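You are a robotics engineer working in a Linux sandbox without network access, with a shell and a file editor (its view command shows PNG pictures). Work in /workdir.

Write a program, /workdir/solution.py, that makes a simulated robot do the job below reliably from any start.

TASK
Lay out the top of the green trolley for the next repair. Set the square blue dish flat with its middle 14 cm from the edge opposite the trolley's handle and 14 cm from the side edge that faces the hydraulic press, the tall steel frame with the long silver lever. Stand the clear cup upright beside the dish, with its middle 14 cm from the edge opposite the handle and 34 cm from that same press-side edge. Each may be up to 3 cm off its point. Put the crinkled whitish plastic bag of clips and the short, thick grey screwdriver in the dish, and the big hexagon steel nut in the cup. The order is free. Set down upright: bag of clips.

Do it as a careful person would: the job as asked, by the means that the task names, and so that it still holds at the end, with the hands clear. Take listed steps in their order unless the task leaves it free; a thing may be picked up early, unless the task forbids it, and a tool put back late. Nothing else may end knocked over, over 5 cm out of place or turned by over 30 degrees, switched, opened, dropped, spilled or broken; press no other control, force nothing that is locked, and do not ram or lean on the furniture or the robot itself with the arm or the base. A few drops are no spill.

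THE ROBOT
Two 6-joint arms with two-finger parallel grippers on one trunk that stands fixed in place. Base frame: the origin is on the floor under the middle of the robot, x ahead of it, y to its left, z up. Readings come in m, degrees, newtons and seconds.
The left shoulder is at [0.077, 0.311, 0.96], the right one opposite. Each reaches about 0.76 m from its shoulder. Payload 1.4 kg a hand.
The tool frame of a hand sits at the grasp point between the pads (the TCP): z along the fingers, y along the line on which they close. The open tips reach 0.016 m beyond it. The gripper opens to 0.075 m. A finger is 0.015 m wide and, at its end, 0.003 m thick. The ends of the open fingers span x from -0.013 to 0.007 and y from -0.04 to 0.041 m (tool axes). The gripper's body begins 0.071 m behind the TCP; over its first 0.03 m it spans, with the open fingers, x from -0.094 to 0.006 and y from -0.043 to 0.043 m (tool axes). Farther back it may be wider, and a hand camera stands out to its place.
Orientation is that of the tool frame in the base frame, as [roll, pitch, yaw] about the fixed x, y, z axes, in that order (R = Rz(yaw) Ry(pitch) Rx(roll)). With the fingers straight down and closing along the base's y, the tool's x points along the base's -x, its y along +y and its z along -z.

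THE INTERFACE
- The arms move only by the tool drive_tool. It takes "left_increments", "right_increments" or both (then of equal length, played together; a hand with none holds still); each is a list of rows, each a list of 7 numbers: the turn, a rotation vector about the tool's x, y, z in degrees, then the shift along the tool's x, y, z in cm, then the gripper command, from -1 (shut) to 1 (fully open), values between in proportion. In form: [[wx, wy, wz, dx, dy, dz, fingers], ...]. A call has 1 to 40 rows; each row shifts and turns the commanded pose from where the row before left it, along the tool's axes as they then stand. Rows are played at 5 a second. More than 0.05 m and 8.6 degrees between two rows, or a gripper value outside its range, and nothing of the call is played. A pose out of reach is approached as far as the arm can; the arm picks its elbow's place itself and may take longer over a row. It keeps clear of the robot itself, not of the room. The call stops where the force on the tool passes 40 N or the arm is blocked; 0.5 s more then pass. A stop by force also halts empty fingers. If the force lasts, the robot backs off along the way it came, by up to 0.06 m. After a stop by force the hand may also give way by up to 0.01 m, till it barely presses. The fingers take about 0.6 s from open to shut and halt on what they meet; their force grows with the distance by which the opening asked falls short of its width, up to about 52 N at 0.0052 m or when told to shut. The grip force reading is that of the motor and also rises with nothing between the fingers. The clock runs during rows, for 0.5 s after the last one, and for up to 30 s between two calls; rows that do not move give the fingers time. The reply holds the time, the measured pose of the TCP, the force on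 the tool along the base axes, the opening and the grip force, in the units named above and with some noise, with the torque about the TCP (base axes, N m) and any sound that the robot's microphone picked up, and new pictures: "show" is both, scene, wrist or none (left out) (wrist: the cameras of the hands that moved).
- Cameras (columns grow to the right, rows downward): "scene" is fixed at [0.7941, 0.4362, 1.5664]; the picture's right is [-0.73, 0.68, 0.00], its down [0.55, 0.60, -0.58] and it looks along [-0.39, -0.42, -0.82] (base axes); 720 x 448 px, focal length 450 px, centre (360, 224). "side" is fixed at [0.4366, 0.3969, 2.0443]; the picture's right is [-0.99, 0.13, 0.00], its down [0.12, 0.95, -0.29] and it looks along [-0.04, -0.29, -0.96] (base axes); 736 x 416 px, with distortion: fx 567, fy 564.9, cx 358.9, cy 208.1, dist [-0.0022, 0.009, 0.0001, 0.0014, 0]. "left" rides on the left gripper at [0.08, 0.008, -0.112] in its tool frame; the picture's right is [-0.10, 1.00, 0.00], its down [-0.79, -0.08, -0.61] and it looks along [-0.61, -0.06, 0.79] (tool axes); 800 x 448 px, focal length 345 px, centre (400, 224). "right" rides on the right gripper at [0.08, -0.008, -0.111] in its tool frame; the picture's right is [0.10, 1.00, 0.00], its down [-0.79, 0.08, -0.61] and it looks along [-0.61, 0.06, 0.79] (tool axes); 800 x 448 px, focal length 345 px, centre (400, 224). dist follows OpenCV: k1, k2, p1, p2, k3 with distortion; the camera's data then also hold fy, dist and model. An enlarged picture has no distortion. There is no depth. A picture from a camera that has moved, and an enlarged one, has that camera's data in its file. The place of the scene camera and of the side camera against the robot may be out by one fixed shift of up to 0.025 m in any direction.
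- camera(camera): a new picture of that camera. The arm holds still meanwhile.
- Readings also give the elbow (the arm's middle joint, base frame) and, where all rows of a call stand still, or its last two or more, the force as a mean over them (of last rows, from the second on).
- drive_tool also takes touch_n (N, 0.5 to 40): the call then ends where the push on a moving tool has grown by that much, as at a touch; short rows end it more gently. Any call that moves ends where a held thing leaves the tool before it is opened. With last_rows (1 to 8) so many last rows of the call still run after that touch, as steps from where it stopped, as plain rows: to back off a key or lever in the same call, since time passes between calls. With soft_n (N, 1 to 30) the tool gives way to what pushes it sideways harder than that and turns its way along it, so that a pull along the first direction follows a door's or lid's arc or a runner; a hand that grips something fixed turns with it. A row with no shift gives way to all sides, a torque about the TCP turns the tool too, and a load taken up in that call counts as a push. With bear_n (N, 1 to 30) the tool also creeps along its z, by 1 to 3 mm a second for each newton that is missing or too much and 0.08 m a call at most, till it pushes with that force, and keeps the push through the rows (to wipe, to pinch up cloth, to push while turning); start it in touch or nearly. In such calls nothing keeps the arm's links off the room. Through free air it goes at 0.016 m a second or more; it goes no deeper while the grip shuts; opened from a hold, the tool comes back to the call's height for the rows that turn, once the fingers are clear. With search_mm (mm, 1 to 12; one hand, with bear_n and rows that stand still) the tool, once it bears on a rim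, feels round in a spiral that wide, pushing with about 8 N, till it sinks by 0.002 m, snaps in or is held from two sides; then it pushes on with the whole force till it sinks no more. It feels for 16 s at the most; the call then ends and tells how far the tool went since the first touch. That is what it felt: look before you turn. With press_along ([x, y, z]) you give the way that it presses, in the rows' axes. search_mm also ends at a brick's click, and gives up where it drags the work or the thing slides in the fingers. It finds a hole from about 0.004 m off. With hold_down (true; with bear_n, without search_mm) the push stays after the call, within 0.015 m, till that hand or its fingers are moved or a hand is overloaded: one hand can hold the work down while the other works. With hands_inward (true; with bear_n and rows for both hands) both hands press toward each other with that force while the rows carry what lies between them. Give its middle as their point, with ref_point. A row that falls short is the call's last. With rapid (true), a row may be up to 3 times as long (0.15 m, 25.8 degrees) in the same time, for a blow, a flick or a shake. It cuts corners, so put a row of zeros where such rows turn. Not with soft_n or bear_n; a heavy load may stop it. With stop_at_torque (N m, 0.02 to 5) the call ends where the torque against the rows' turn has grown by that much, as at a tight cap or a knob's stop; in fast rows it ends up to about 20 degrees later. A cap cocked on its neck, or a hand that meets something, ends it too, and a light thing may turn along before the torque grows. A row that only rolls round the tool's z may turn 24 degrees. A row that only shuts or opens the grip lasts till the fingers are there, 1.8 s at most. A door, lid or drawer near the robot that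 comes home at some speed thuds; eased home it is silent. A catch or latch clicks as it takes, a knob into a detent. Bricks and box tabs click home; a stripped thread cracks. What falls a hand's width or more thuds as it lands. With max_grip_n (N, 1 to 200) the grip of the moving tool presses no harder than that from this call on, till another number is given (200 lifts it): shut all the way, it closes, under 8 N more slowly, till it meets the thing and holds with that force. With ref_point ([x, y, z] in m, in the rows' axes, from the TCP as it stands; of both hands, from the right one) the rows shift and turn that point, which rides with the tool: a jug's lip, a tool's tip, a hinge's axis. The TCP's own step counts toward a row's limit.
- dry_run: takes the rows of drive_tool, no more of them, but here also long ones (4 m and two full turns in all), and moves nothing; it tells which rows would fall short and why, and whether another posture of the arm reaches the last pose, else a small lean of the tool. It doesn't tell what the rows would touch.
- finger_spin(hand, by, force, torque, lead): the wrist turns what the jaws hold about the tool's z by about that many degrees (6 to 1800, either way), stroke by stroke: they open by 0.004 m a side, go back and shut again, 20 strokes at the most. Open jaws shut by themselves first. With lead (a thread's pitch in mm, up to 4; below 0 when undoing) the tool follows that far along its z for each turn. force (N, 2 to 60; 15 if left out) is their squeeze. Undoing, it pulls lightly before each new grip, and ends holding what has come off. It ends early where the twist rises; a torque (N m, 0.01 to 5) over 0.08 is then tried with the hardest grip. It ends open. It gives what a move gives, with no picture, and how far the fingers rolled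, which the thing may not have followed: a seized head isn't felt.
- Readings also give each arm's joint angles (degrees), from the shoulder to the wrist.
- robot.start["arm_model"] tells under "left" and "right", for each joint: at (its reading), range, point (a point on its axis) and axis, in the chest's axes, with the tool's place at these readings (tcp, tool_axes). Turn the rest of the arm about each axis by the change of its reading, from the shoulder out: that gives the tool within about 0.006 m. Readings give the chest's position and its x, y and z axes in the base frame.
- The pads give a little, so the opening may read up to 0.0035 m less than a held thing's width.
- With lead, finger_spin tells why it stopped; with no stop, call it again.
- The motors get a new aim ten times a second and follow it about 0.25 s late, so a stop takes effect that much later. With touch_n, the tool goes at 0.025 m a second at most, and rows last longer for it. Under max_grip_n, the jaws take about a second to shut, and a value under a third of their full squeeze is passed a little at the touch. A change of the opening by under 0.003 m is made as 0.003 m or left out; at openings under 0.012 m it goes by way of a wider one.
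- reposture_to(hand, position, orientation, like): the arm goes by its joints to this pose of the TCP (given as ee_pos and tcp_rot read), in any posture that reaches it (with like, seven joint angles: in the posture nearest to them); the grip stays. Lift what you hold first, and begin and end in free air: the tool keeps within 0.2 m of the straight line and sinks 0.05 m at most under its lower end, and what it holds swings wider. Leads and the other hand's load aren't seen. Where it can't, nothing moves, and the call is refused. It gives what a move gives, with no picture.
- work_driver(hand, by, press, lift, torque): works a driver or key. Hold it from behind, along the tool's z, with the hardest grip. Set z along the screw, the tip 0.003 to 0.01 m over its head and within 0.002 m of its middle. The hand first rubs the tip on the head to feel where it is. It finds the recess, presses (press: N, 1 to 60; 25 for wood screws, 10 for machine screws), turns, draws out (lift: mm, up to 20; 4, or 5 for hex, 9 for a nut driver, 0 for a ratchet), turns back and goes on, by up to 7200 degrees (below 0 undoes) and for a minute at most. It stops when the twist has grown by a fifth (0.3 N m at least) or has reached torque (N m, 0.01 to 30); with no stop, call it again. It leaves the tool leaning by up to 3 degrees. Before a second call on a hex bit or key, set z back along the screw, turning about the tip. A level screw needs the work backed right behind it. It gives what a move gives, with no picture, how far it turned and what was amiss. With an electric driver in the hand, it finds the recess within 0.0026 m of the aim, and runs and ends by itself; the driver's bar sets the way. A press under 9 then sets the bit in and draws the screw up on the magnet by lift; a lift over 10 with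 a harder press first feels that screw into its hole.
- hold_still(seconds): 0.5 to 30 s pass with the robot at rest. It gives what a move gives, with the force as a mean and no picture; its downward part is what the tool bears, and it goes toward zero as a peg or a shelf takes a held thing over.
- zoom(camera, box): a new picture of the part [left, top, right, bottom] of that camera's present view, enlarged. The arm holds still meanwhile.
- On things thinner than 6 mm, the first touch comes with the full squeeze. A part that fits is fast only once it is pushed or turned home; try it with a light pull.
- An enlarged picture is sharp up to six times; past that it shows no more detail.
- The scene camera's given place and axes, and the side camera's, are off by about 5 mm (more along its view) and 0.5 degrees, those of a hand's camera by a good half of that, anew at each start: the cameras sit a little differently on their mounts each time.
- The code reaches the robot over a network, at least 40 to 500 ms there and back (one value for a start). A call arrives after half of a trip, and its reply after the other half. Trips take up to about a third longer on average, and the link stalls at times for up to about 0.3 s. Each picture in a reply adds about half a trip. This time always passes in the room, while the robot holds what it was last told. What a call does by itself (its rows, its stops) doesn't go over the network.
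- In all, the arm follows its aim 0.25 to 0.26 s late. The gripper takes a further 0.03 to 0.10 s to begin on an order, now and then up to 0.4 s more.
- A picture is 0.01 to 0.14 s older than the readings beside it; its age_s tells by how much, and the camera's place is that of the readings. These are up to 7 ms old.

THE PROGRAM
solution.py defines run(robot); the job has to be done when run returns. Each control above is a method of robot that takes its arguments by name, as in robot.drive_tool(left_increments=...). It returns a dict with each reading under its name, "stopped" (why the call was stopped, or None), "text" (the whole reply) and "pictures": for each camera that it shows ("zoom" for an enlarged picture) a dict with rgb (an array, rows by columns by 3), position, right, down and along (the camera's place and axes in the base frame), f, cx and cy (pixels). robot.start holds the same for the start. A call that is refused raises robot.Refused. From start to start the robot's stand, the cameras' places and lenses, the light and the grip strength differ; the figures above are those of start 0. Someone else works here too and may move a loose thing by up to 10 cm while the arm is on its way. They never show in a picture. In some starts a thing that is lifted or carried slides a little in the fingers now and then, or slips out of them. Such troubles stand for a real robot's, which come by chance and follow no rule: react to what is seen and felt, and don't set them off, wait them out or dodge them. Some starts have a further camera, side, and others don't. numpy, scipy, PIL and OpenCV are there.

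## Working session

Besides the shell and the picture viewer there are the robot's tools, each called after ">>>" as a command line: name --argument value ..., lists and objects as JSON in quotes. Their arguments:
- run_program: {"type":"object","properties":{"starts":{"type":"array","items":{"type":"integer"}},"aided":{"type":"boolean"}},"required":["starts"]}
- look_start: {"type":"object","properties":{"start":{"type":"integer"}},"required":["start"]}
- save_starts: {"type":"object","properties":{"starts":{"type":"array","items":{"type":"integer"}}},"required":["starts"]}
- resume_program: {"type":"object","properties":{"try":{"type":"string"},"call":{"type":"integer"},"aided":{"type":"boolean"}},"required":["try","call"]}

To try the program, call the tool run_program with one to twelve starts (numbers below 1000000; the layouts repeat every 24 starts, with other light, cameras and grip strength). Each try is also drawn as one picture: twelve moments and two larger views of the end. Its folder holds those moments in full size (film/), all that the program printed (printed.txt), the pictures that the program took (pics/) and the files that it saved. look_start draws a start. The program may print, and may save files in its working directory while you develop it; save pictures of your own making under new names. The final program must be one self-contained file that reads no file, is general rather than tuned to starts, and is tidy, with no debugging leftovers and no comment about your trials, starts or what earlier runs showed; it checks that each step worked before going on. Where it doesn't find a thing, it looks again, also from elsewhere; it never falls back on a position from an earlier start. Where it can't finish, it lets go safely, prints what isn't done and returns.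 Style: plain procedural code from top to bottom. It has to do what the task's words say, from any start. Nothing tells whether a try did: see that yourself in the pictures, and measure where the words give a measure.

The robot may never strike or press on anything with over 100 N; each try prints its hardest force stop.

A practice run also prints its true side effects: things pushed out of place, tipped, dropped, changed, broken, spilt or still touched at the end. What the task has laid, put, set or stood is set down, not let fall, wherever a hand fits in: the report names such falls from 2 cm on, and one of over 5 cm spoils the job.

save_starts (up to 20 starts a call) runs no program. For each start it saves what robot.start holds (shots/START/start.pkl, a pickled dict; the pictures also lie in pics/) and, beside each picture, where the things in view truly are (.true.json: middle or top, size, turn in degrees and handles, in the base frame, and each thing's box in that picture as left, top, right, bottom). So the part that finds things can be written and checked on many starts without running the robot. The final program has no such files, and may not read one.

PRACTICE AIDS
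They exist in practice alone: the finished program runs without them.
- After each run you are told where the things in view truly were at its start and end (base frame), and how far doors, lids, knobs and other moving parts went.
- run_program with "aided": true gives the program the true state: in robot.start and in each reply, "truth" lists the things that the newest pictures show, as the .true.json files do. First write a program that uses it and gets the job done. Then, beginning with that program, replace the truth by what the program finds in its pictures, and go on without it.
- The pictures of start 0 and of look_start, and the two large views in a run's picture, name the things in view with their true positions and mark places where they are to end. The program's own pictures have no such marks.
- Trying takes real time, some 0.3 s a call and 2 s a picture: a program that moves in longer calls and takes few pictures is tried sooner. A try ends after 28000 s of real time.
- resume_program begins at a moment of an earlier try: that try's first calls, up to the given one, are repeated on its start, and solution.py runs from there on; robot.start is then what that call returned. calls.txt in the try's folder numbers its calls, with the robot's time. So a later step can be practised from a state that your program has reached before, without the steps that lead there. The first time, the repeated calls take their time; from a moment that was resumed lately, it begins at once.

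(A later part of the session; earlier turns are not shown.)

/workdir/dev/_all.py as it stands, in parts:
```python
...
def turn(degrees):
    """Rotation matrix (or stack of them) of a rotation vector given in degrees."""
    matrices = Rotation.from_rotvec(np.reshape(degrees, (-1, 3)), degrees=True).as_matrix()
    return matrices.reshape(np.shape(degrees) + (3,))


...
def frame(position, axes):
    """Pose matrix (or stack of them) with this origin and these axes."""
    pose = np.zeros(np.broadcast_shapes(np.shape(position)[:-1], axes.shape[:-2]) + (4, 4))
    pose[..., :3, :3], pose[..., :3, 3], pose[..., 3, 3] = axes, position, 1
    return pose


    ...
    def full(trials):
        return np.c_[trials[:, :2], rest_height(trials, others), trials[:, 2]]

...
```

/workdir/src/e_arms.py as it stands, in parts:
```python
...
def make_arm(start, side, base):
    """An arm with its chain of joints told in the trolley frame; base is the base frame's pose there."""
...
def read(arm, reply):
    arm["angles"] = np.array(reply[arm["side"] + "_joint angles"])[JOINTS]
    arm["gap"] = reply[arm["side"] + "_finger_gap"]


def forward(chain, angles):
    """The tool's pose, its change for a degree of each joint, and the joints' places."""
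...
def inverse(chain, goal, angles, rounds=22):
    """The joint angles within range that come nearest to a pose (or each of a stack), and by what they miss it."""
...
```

View /workdir/runs/007_start0/film.png

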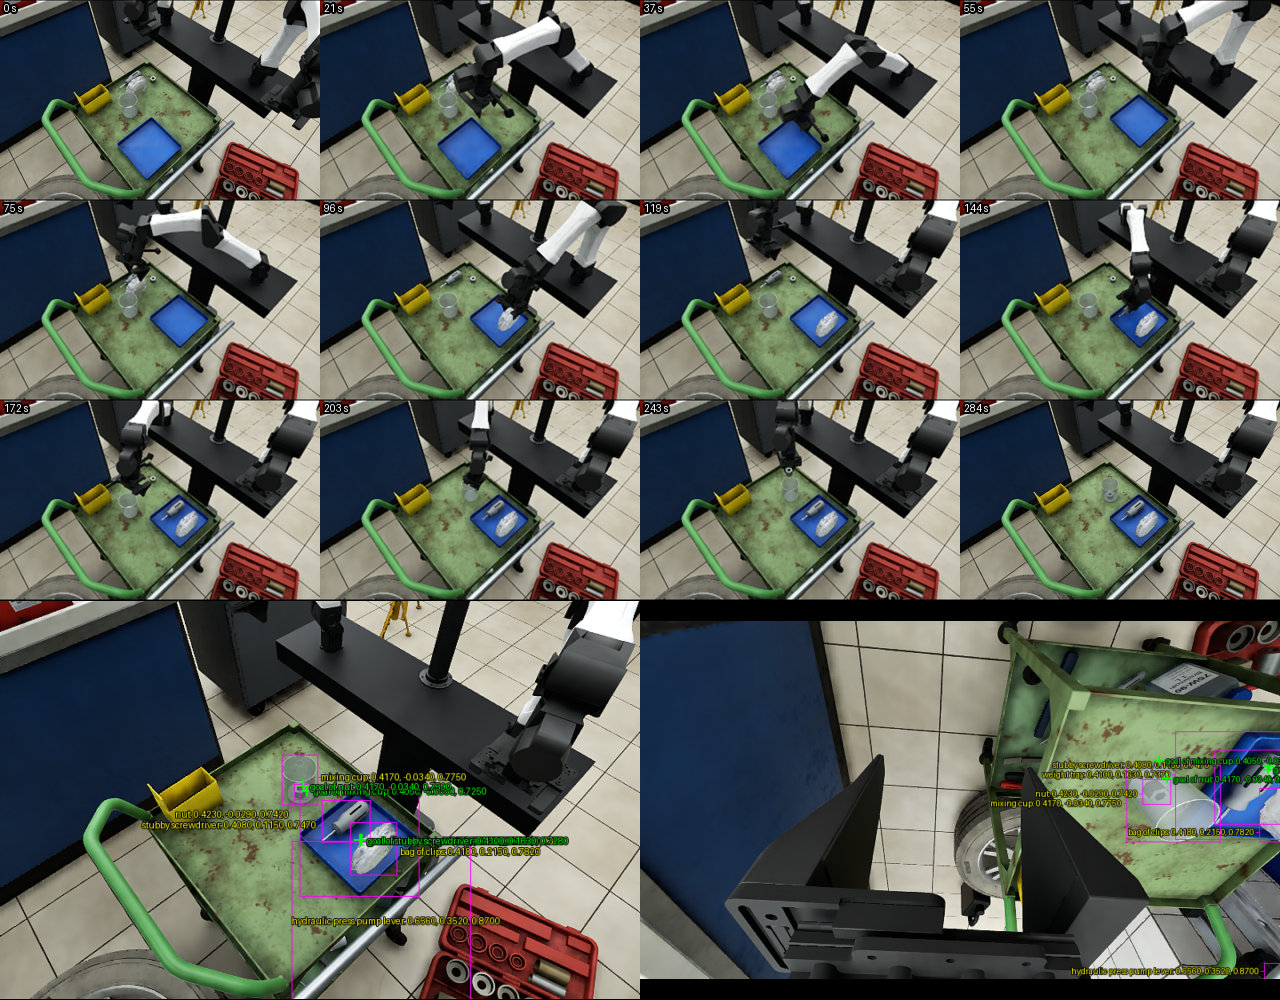

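```bash
cd /workdir && cat > dev/t_lag2.py <<'E'
exec(open('dev/load.py').read())
np.set_printoptions(precision=2,suppress=True,linewidth=220)
def records(run):
    L=pickle.load(open(f'runs/{run}/log.pkl','rb')); s=L[0][2]
    for side in ('left','right'):
        a=make_arm(s,side,np.eye(4)); P=forward(a['told'],a['aim'])[0]; out=[]
        for i,(n,k,r) in enumerate(L):
            if side+'_increments' not in k: continue
            q0,aim0=a['angles'],a['aim']; aims=[aim0]
            for row in k[side+'_increments']:
                P=P@frame(np.array(row[3:6])/100,turn(np.array(row[:3]))); aims.append(inverse({**a['told'],'range':a['told']['range']+[[-3],[3]]},P,aims[-1])[0])
            read(a,r); a['aim']=aims[-1]
            if r['stopped']: a['aim']=a['angles']; P=forward(a['told'],a['aim'])[0]; continue
            out.append((i,q0,aim0,np.array(aims),a['angles'],r[side+'_finger_gap'],k[side+'_increments'][-1][-1]))
        yield side,a,out
if __name__=='__main__':
  im=np.full((1600,1800,3),255,np.uint8); n=0
  for run in sys.argv[1:]:
    for side,a,out in records(run):
        for j in range(6):
            cv2.rectangle(im,(j*300,n*400),(j*300+300,n*400+400),(0,0,0)); cv2.line(im,(j*300+150,n*400),(j*300+150,n*400+400),(180,)*3)
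            for k in range(-2,3): cv2.line(im,(j*300,n*400+200-k*100),(j*300+300,n*400+200-k*100),(200,)*3)
            for i,q0,aim0,aims,q,gap,g in out:
                if len(aims)<=2 or np.abs(aims[-1]-aims[0]).max()<1e-3: continue
                d=q[j]-q0[j]; end=aims[-1,j]-aims[max(0,len(aims)*2//3-1),j]
                if abs(d)>2 and d*end<0: continue
                cv2.circle(im,(int(j*300+150+np.arcsinh(d*4)*26),int(n*400+200-(aims[-1,j]-q[j])*100)),3,(0,0,255) if g==-1 else (255,0,0),-1)
        n+=1
  cv2.imwrite('dev/t.png',im)
E
python3 dev/t_lag2.py 007_start0 007_start2; python3 - <<'E'
import cv2,numpy as np
a=[cv2.imread(f'/workdir/runs/007_start0/pics/{n}.png') for n in ('142_right','149_right','154_right','172_right') if __import__('os').path.exists(f'/workdir/runs/007_start0/pics/{n}.png')]
print(len(a)); cv2.imwrite('/workdir/dev/m1.png',np.hstack([x[60:380,240:560] for x in a]))
E
```

```text
0Traceback (most recent call last):
  File "<stdin>", line 3, in <module>
    return _nx.concatenate(arrs, 1, dtype=dtype, casting=casting)
           ~~~~~~~~~~~~~~~^^^^^^^^^^^^^^^^^^^^^^^^^^^^^^^^^^^^^^^
ValueError: need at least one array to concatenate
```

View /workdir/dev/t.png

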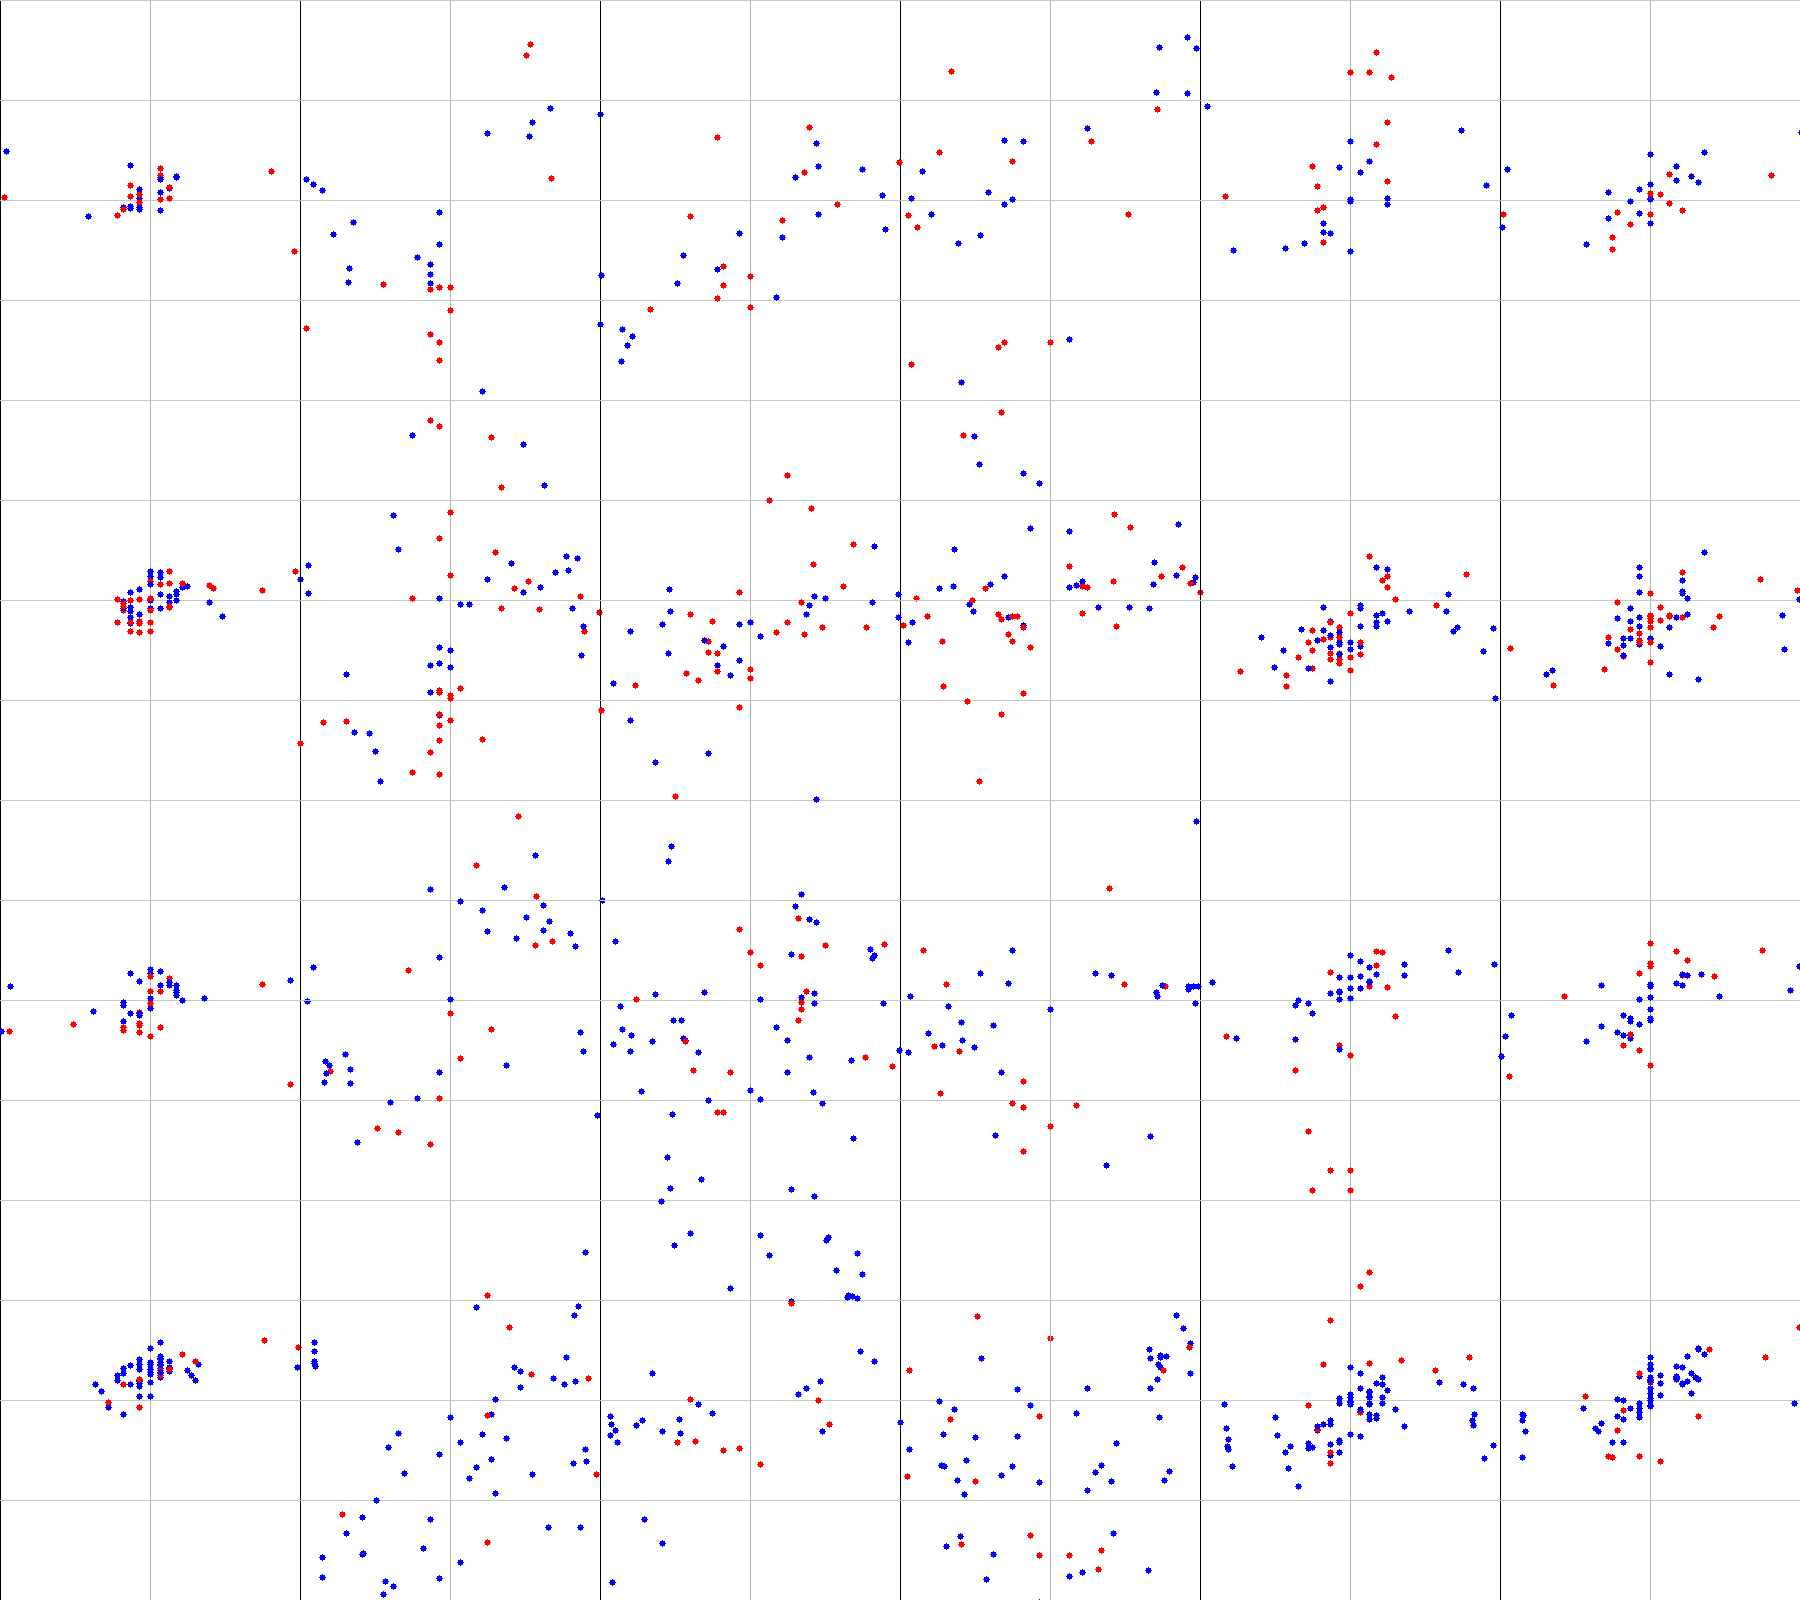

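View /workdir/dev/m1.png

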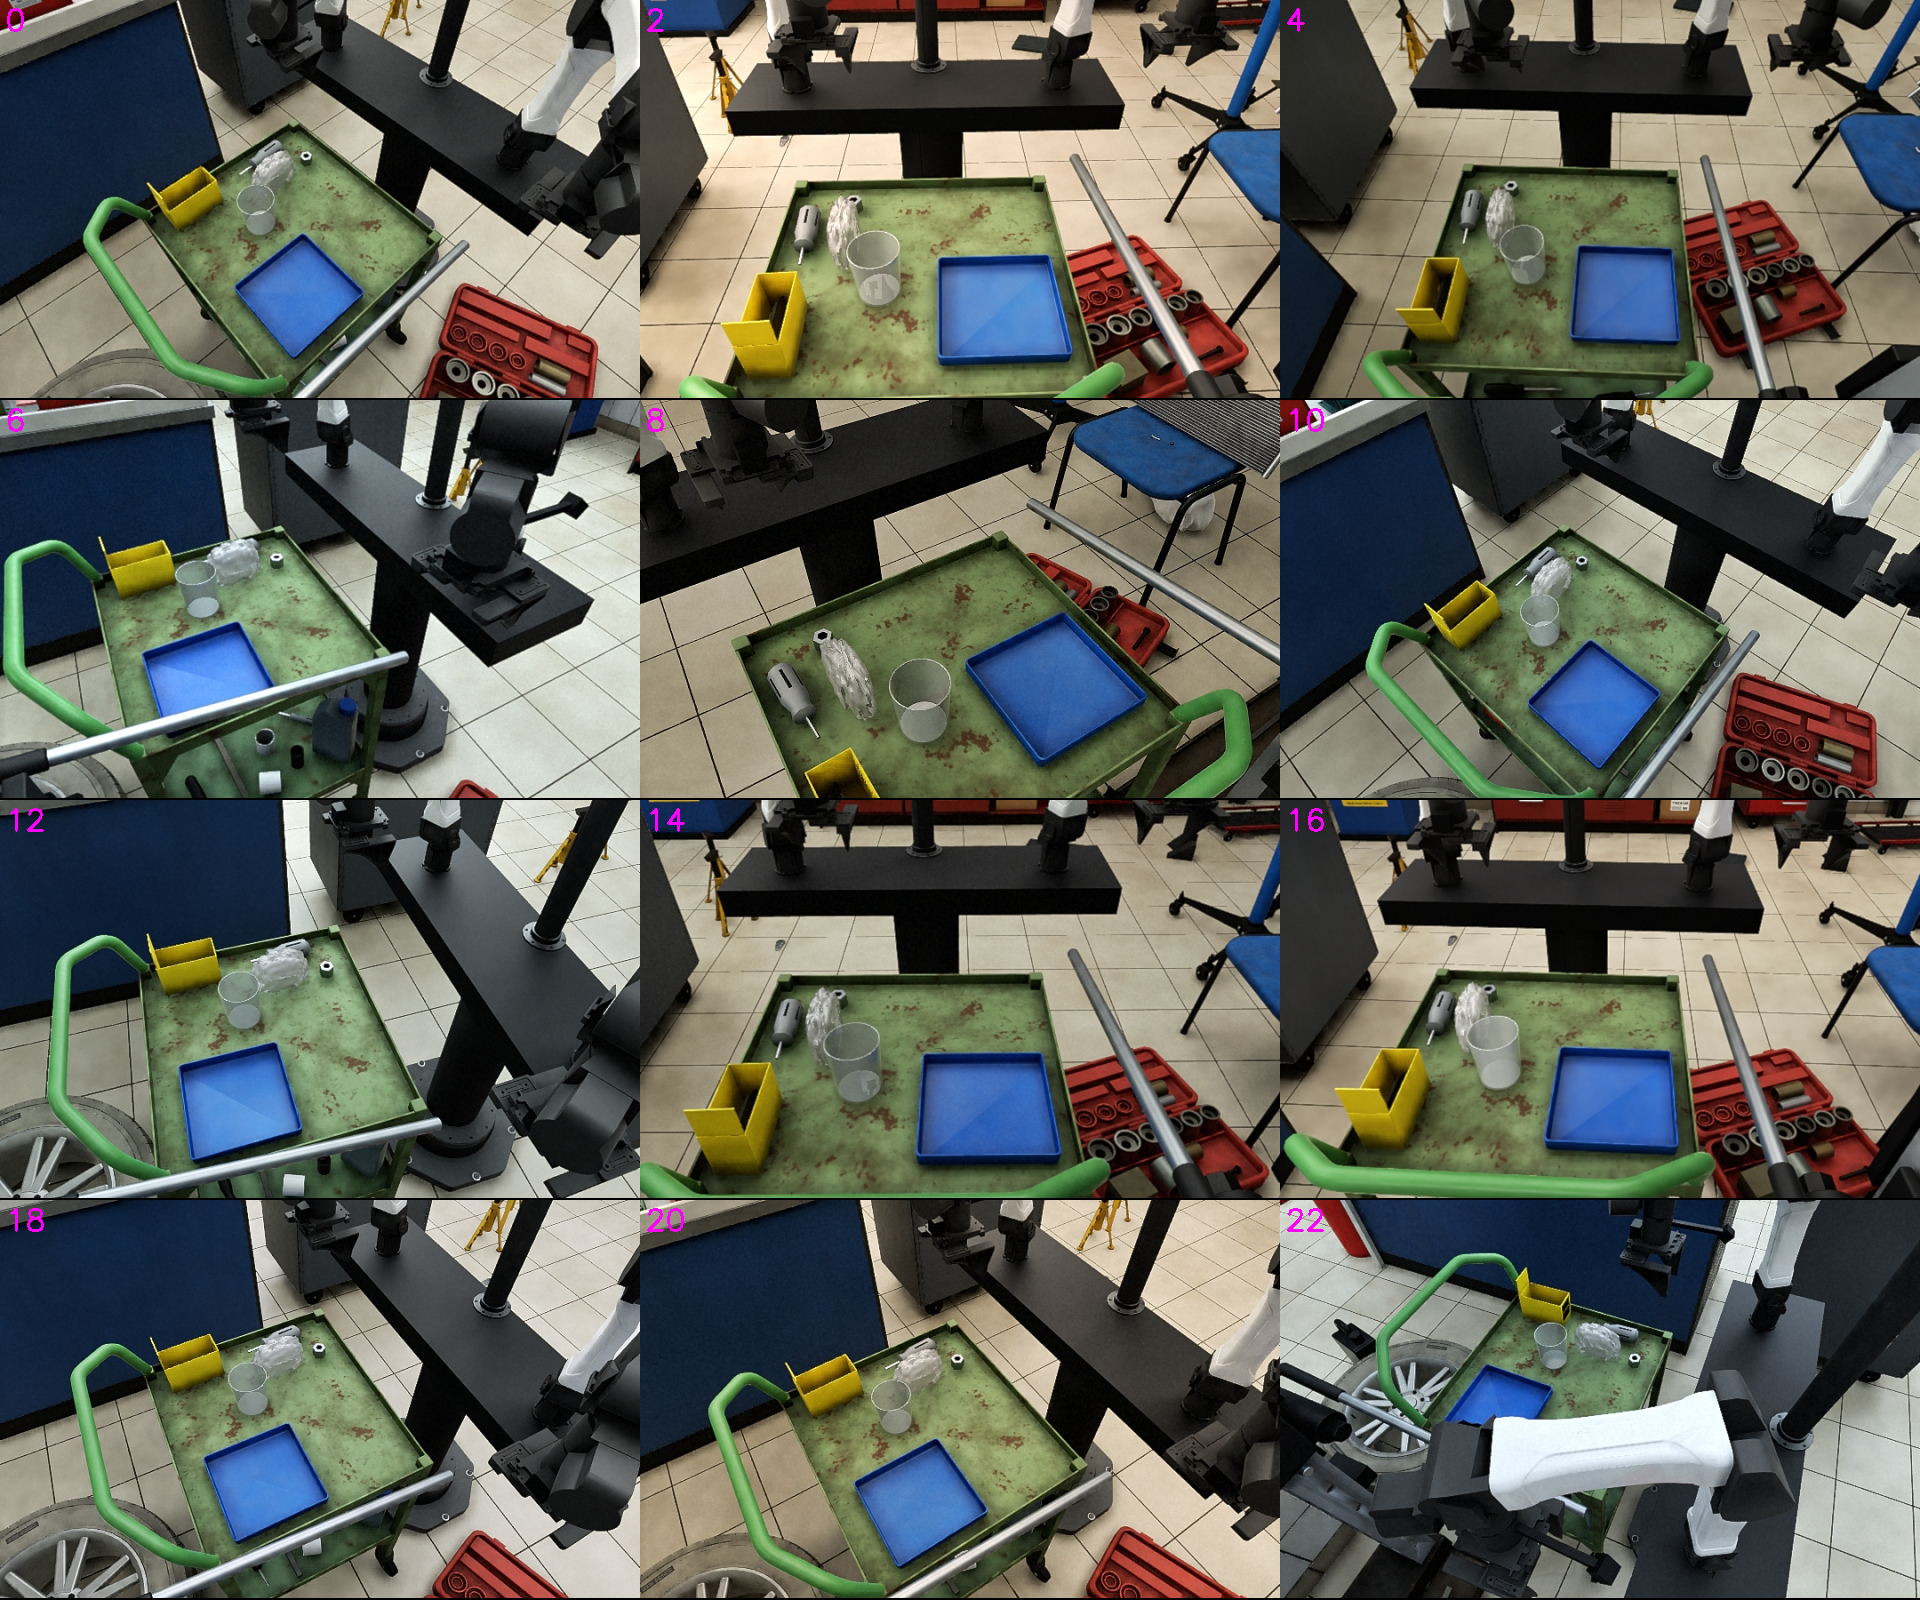

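```bash
cd /workdir && ls . src dev runs && wc -l src/*.py && cat dev/build.sh && cat src/a_head.py src/b_views.py
```

```text
.:
__pycache__
dev
pics
runs
shots
solution.py
src
start0

dev:
_all.py
build.sh
col.py
exp_head.py
fing.py
kin.py
load.py
m1.png
m2.png
m3.png
mont.py
prof.py
rect.py
reg.pkl
t.png
t_bag.py
t_bag2.py
t_dims.py
t_find.py
t_lag.py
t_lag2.py
t_lev.py
t_nut.py
t_off.py
t_plan.py
t_reg.py
t_rim.py
t_tip.py
t_tip2.py
tail.py
tile.py

runs:
003_start2
004_start4
005_start0
005_start1
005_start11
005_start14
005_start22
005_start6
005_start8
005_start9
006_start0
006_start2
007_start0
007_start2

src:
a_head.py
b_views.py
c_shapes.py
d_find.py
e_arms.py
f_look.py
g_plan.py
h_act.py
   84 src/a_head.py
  211 src/b_views.py
   58 src/c_shapes.py
  209 src/d_find.py
  175 src/e_arms.py
  109 src/f_look.py
  191 src/g_plan.py
  113 src/h_act.py
 1150 total
#!/bin/sh
cd /workdir
if [ "$1" = final ]; then cat src/*.py > solution.py; else cat src/*.py dev/tail.py $1 > solution.py; fi
python3 -m py_compile solution.py && wc -l solution.py
import itertools

import cv2
import numpy as np
from scipy.optimize import least_squares
from scipy.spatial.transform import Rotation

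# The trolley frame has its origin in the middle of the top's floor, x toward the handle and z up.
TOP_HALF = np.array([0.2415, 0.2615])   # to the middle of the rim
TOP_HEIGHT = 0.725
RIM_HEIGHT, RIM_HALF_WIDTH = 0.022, 0.004
MAP_STEP = 0.0015
UP = np.array([0.0, 0.0, 1.0])


# ---------------------------------------------------------------- geometry

def turn(degrees):
    """Rotation matrix (or stack of them) of a rotation vector given in degrees."""
    matrices = Rotation.from_rotvec(np.reshape(degrees, (-1, 3)), degrees=True).as_matrix()
    return matrices.reshape(np.shape(degrees) + (3,))


def turn_of(matrix):
    return Rotation.from_matrix(matrix.reshape(-1, 3, 3)).as_rotvec(degrees=True).reshape(matrix.shape[:-1])


def yawed(degrees):
    return turn(np.multiply.outer(degrees, UP))


def wrapped(degrees, period=360):
    return (degrees + period / 2) % period - period / 2


def frame(position, axes):
    """Pose matrix (or stack of them) with this origin and these axes."""
    pose = np.zeros(np.broadcast_shapes(np.shape(position)[:-1], axes.shape[:-2]) + (4, 4))
    pose[..., :3, :3], pose[..., :3, 3], pose[..., 3, 3] = axes, position, 1
    return pose


def frame_at(place):
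    """The pose of a place, which is x, y, z and a heading."""
    place = np.asarray(place, float)
    return frame(place[..., :3], yawed(place[..., 3]))


def posed(points, pose):
    return points @ np.swapaxes(pose[..., :3, :3], -1, -2) + pose[..., None, :3, 3]


def placed(points, place):
    return posed(points, frame_at(place))


def raised(pose, height):
    return frame(height * UP, np.eye(3)) @ pose


def pose_gap(pose, goal):
    """The shift (m) and the turn (degrees) that lead from a pose to a goal."""
    swing = turn_of(goal[..., :3, :3] @ np.swapaxes(pose[..., :3, :3], -1, -2))
    return np.concatenate([goal[..., :3, 3] - pose[..., :3, 3], swing], -1)


def grid(*axes):
    return np.stack(np.meshgrid(*axes, indexing="ij"), -1).reshape(-1, len(axes)).astype(float)


def climb(score, guess, spread, rounds=10, count=120):
    """Cross-entropy search for the best parameters near a guess; score takes a stack of them."""
    random = np.random.default_rng(0)
    best, spread = np.array(guess, float), np.array(spread, float)
    middle = best
    for _ in range(rounds):
        trials = np.vstack([best, middle, middle + spread * random.standard_normal((count, len(best)))])
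        values = score(trials)
        elite = trials[np.argsort(-values)[:count // 8]]
        best, middle = elite[0], elite.mean(0)
        spread = 0.35 * spread + 0.65 * elite.std(0)
    return best, values.max()


# ---------------------------------------------------------------- pictures

def make_view(picture):
    """A picture with its camera, its log colour ratios and its plain colour classes."""
    rgb = cv2.GaussianBlur(picture["rgb"].astype(np.float32), (0, 0), 0.7)
    red, green, blue = np.moveaxis(np.log(rgb + 6), -1, 0)
    axes = np.array([picture["right"], picture["down"], picture["along"]], float).T
    view = {"rgb": rgb, "p": np.array(picture["position"], float), "R": turn(turn_of(axes)),
            "f": picture["f"], "c": np.array([picture["cx"], picture["cy"]]) - 0.5,
            "light": green, "g_r": green - red, "g_b": green - blue}
    paint = (view["g_b"] > 0.22) & (view["g_r"] > 0) & (view["g_r"] < 0.28) & (green > np.log(70))
    view["paint"] = [np.median(view[key][paint]) if paint.sum() > 300 else usual
                     for key, usual in (("g_r", 0.12), ("g_b", 0.39), ("light", 5.0))]
    view["green"] = paint
    return view


def project(view, points):
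    """Pixel places of points; those behind the camera land far outside the picture."""
    local = (points - view["p"]) @ view["R"]
    depth = local[..., 2:]
    return np.where(depth > 0.01, view["c"] + view["f"] * local[..., :2] / np.maximum(depth, 0.01), -1e4)


def sample(image, pixels, outside=0.0):
    """Bilinear values of an image at pixel places of any shape."""
    flat = np.clip(pixels, -1e4, 1e4).reshape(-1, 2).astype(np.float32)
    padded = np.resize(flat, (-(-len(flat) // 1024), 1024, 2))
    values = cv2.remap(image.astype(np.float32, copy=False), padded, None, cv2.INTER_LINEAR,
                       borderValue=outside)
    return values.reshape(-1)[:len(flat)].reshape(pixels.shape[:-1])


def moved_view(view, change):
    """The view with its camera shifted (m) and turned (degrees) by six numbers."""
    return {**view, "p": view["p"] + change[:3], "R": turn(change[3:]) @ view["R"]}


def camera_pose(view):
    return frame(view["p"], view["R"])


def seen_from(view, pose):
    """The view with its camera at this pose."""
    return {**view, "p": pose[:3, 3], "R": pose[:3, :3]}


# ---------------------------------------------------------------- the trolley

def rim_points(offset, height):
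    """Points along the four sides of the top, this far outside the rim's middle."""
    along = np.linspace(-0.85, 0.85, 40)[:, None]
    sides = [axis * (TOP_HALF + offset) * sign + axis[::-1] * TOP_HALF * along
             for axis in np.eye(2) for sign in (-1, 1)]
    return np.dstack([sides, np.full((4, 40), height)])


def find_trolley(view):
    """Rough place of the green top in the base frame, and how much of its handle the view shows."""
    step = 0.006
    xs, ys = np.arange(-0.2, 1.3, step), np.arange(-0.75, 0.75, step)
    pixels = project(view, grid(xs, ys, [TOP_HEIGHT + RIM_HEIGHT])).reshape(len(xs), len(ys), 2)
    blue = (view["g_b"] < -0.2) & (view["g_r"] > 0.25) & (view["light"] > np.log(75))
    top = sample(view["green"] + 0.6 * blue - 0.4, pixels)
    handle = sample((view["g_r"] > view["paint"][0] + 0.17) & (view["g_b"] > view["paint"][1])
                    & (view["light"] > np.log(80)), project(view, grid(xs, ys, [TOP_HEIGHT + 0.16])))
    handle = handle.reshape(top.shape)
    cells = grid(np.arange(-70, 71), np.arange(-70, 71)) * step
    found = []
    for yaw in np.arange(-90, 90, 3):
        beyond = (np.abs(cells @ yawed(yaw)[:2, :2]) - TOP_HALF).max(1).reshape(141, 141)
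        fit = cv2.filter2D(top, -1, np.float32(beyond < 0) - np.float32((beyond >= 0) & (beyond < 0.04)),
                           borderType=cv2.BORDER_CONSTANT)
        i, j = np.unravel_index(fit.argmax(), fit.shape)
        found.append((fit.max(), xs[i], ys[j], yaw))
    _, x, y, yaw = max(found)
    sides = []
    for quarter in (0, 90, 180, 270):
        local = (grid(xs, ys) - [x, y]) @ yawed(yaw + quarter)[:2, :2]
        beside = (local[:, 0] > 0.27) & (local[:, 0] < 0.45) & (np.abs(local[:, 1]) < 0.2)
        sides.append(handle.ravel()[beside].sum())
    return np.array([x, y, TOP_HEIGHT, wrapped(yaw + 90 * np.argmax(sides))]), max(sides)


def fit_rim(view):
    """The view with its camera set so that the rim lies on its bright line, and how well it does."""
    greenness = view["rgb"] @ np.float32([-0.5, 1, -0.5])
    greenness = np.clip(greenness / np.median(greenness[view["green"]]), 0, 1.5)
    middle = rim_points(0, RIM_HEIGHT)
    outward = project(view, rim_points(0.002, RIM_HEIGHT)) - project(view, middle)
    outward /= np.linalg.norm(outward, axis=-1, keepdims=True) + 1e-9
    pixel = np.linalg.norm(view["p"]) / view["f"]
    toward = view["p"] / np.linalg.norm(view["p"])

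    def seen(trial):
        """Shift x, y, shift along the view and a turn about the trolley's middle."""
        shift = trial[:, None, :3] * [1, 1, 0] + trial[:, None, 2:3] * toward
        return (middle.reshape(-1, 3) @ turn(trial[:, 3:]).transpose(0, 2, 1) + shift)

    def contrast(trial, image, reach):
        pixels = project(view, seen(trial)).reshape(-1, 4, 40, 2)
        on, out, inner = (sample(image, pixels + k * reach * outward, np.nan) for k in (0, 1, -1))
        ridge = np.clip(on - out, -0.3, 0.4) + np.clip(on - inner, -0.3, 0.3)
        return np.nan_to_num(ridge).mean((1, 2)) - 0.004 * (trial[:, 3:5] ** 2).sum(1)

    soft = cv2.GaussianBlur(greenness, (0, 0), 0.002 / pixel)
    shifts = np.arange(-0.036, 0.037, 0.004)
    trials = grid(shifts, shifts, np.arange(-0.04, 0.041, 0.02), [0], [0], np.arange(-3, 3.1, 1))
    values = contrast(trials, soft, 0.007 / pixel)
    fits = [climb(lambda t: contrast(t, greenness, 0.004 / pixel), start,
                  [0.002, 0.002, 0.01, 0.3, 0.3, 0.5], 16) for start in trials[np.argsort(-values)[:6]]]
    best, quality = max(fits, key=lambda fit: fit[1])
    back = turn(best[3:])
    shift = best[:3] * [1, 1, 0] + best[2] * toward
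    return {**view, "p": (view["p"] - shift) @ back, "R": back.T @ view["R"]}, quality


# ---------------------------------------------------------------- the map of the top's floor

def map_points():
    xs, ys = (np.arange(-half, half, MAP_STEP) for half in TOP_HALF)
    return grid(xs, ys, [0]).reshape(len(xs), len(ys), 3)


def floor_pattern(view):
    """The rust and stains on the floor, laid out on the map, and the weight of each cell."""
    points = map_points()
    pixels = project(view, points)
    g_r, g_b, light = view["paint"]
    floor = ((view["g_b"] > 0.62 * g_b) & (view["g_b"] < 2.1 * g_b) & (view["g_r"] < g_r + 0.17)
             & (view["light"] > light - 1.2))
    floor = cv2.erode(cv2.morphologyEx(np.uint8(floor), cv2.MORPH_CLOSE, np.ones((3, 3))), np.ones((5, 5)))
    at_rim = points + (view["p"] - points) * RIM_HEIGHT / max(view["p"][2], 0.04)
    clear = (np.maximum(np.abs(at_rim), np.abs(points))[..., :2] < TOP_HALF - 0.012).all(-1)
    ray = np.linalg.norm(points - view["p"], axis=-1)
    blur = ray * ray / view["p"][2] / view["f"]
    valid = np.float32((sample(floor, pixels) > 0.99) & clear & (blur < 0.008))
    stains = view["g_r"] + 0.5 * view["light"]
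    sharp, soft = (sample(cv2.GaussianBlur(stains, (0, 0), s), pixels) for s in (0.5, 1.8))
    flat = np.where(blur < 0.0007, soft, sharp) * valid
    near, wide = (cv2.GaussianBlur(flat, (0, 0), s) / (cv2.GaussianBlur(valid, (0, 0), s) + 1e-4)
                  for s in (0.8, 6))
    return np.float32(np.tanh((near - wide) / 0.12) * valid), np.float32(valid / (blur + 0.001) ** 2)


def extend_map(floor_map, view):
    """Adds to the map what this view shows of the floor where the map is still blank."""
    pattern, weight = floor_pattern(view)
    fresh = (weight > 0) & ~floor_map["known"]
    floor_map["pattern"][fresh] = pattern[fresh]
    floor_map["known"] |= fresh


def match_floor(floor_map, view, reach):
    """Places on the map of patches of the view's floor, with the pixels where they are seen."""
    pattern, weight = floor_pattern(view)
    points, half, cells = map_points(), 14, int(reach / MAP_STEP)
    known = np.pad(floor_map["pattern"], cells + half)
    known = known + np.float32(np.random.default_rng(0).normal(0, 0.01, known.shape))
    pattern, usable = np.pad(pattern, half), np.pad(weight > 0, half)
    share = cv2.blur(np.float32(weight > 0), (2 * half + 1,) * 2, borderType=cv2.BORDER_CONSTANT)
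    stride = 7 if (share > 0.6).sum() < 15000 else 12
    places, pixels = [], []
    for i, j in np.argwhere(share[::stride, ::stride] > 0.6) * stride:
        patch = pattern[i:i + 2 * half + 1, j:j + 2 * half + 1]
        area = known[i:i + 2 * (half + cells) + 1, j:j + 2 * (half + cells) + 1]
        likeness = cv2.matchTemplate(area, patch, cv2.TM_CCOEFF_NORMED)
        a, b = np.unravel_index(likeness.argmax(), likeness.shape)
        if likeness[a, b] < 0.55 or min(a, b) == 0 or max(a, b) == 2 * cells:
            continue
        fine = [(v[2] - v[0]) / (4 * v[1] - 2 * v[0] - 2 * v[2] + 1e-9)
                for v in (likeness[a - 1:a + 2, b], likeness[a, b - 1:b + 2])]
        places.append(points[i, j] + MAP_STEP * np.array([a + fine[0] - cells, b + fine[1] - cells, 0]))
        pixels.append(project(view, points[i, j]))
    return np.reshape(places, (-1, 3)), np.reshape(pixels, (-1, 2))


def floor_misfit(view, places, pixels):
    """How far the rays of these pixels meet the floor from where the map has them."""
    rays = np.c_[(pixels - view["c"]) / view["f"], np.ones(len(pixels))] @ view["R"].T
    hits = view["p"] + rays * (view["p"][2] / np.maximum(-rays[:, 2:], 1e-3))
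    return (hits - places)[:, :2]


def register(floor_map, view, shift_doubt, turn_doubt):
    """The view with its camera placed by the floor's pattern, or None where that isn't seen."""
    doubt = np.repeat([shift_doubt, turn_doubt], 3)
    change = np.zeros(6)
    wide = min(0.09, 2.5 * shift_doubt + 2.5 * np.radians(turn_doubt) * np.linalg.norm(view["p"]))
    for reach in (wide, 0.012, 0.006):
        places, pixels = match_floor(floor_map, moved_view(view, change), reach)
        if len(places) < 8:
            return None
        if reach == wide:
            start = floor_misfit(view, places, pixels) + places[:, :2]
            _, agree = cv2.estimateAffine2D(start, places[:, :2].copy(), ransacReprojThreshold=0.006)
            if agree is None or agree.sum() < 6:
                return None
            places, pixels = places[agree.ravel() > 0], pixels[agree.ravel() > 0]
        blur = 0.0005 + 0.0005 * ((places - view["p"]) ** 2).sum(1, keepdims=True) / view["p"][2] * 345 / view["f"]

        def misfit(trial):
            return np.r_[(floor_misfit(moved_view(view, trial), places, pixels) / blur).ravel(), trial / doubt]

        change = least_squares(misfit, change, x_scale=doubt, loss="soft_l1", f_scale=1.5).x
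    good = np.linalg.norm(misfit(change)[:-6].reshape(-1, 2), axis=1) < 2
    if good.sum() < 10 or good.mean() < 0.6:
        return None
    return {**moved_view(view, change), "matches": int(good.sum()), "share": good.mean()}
```

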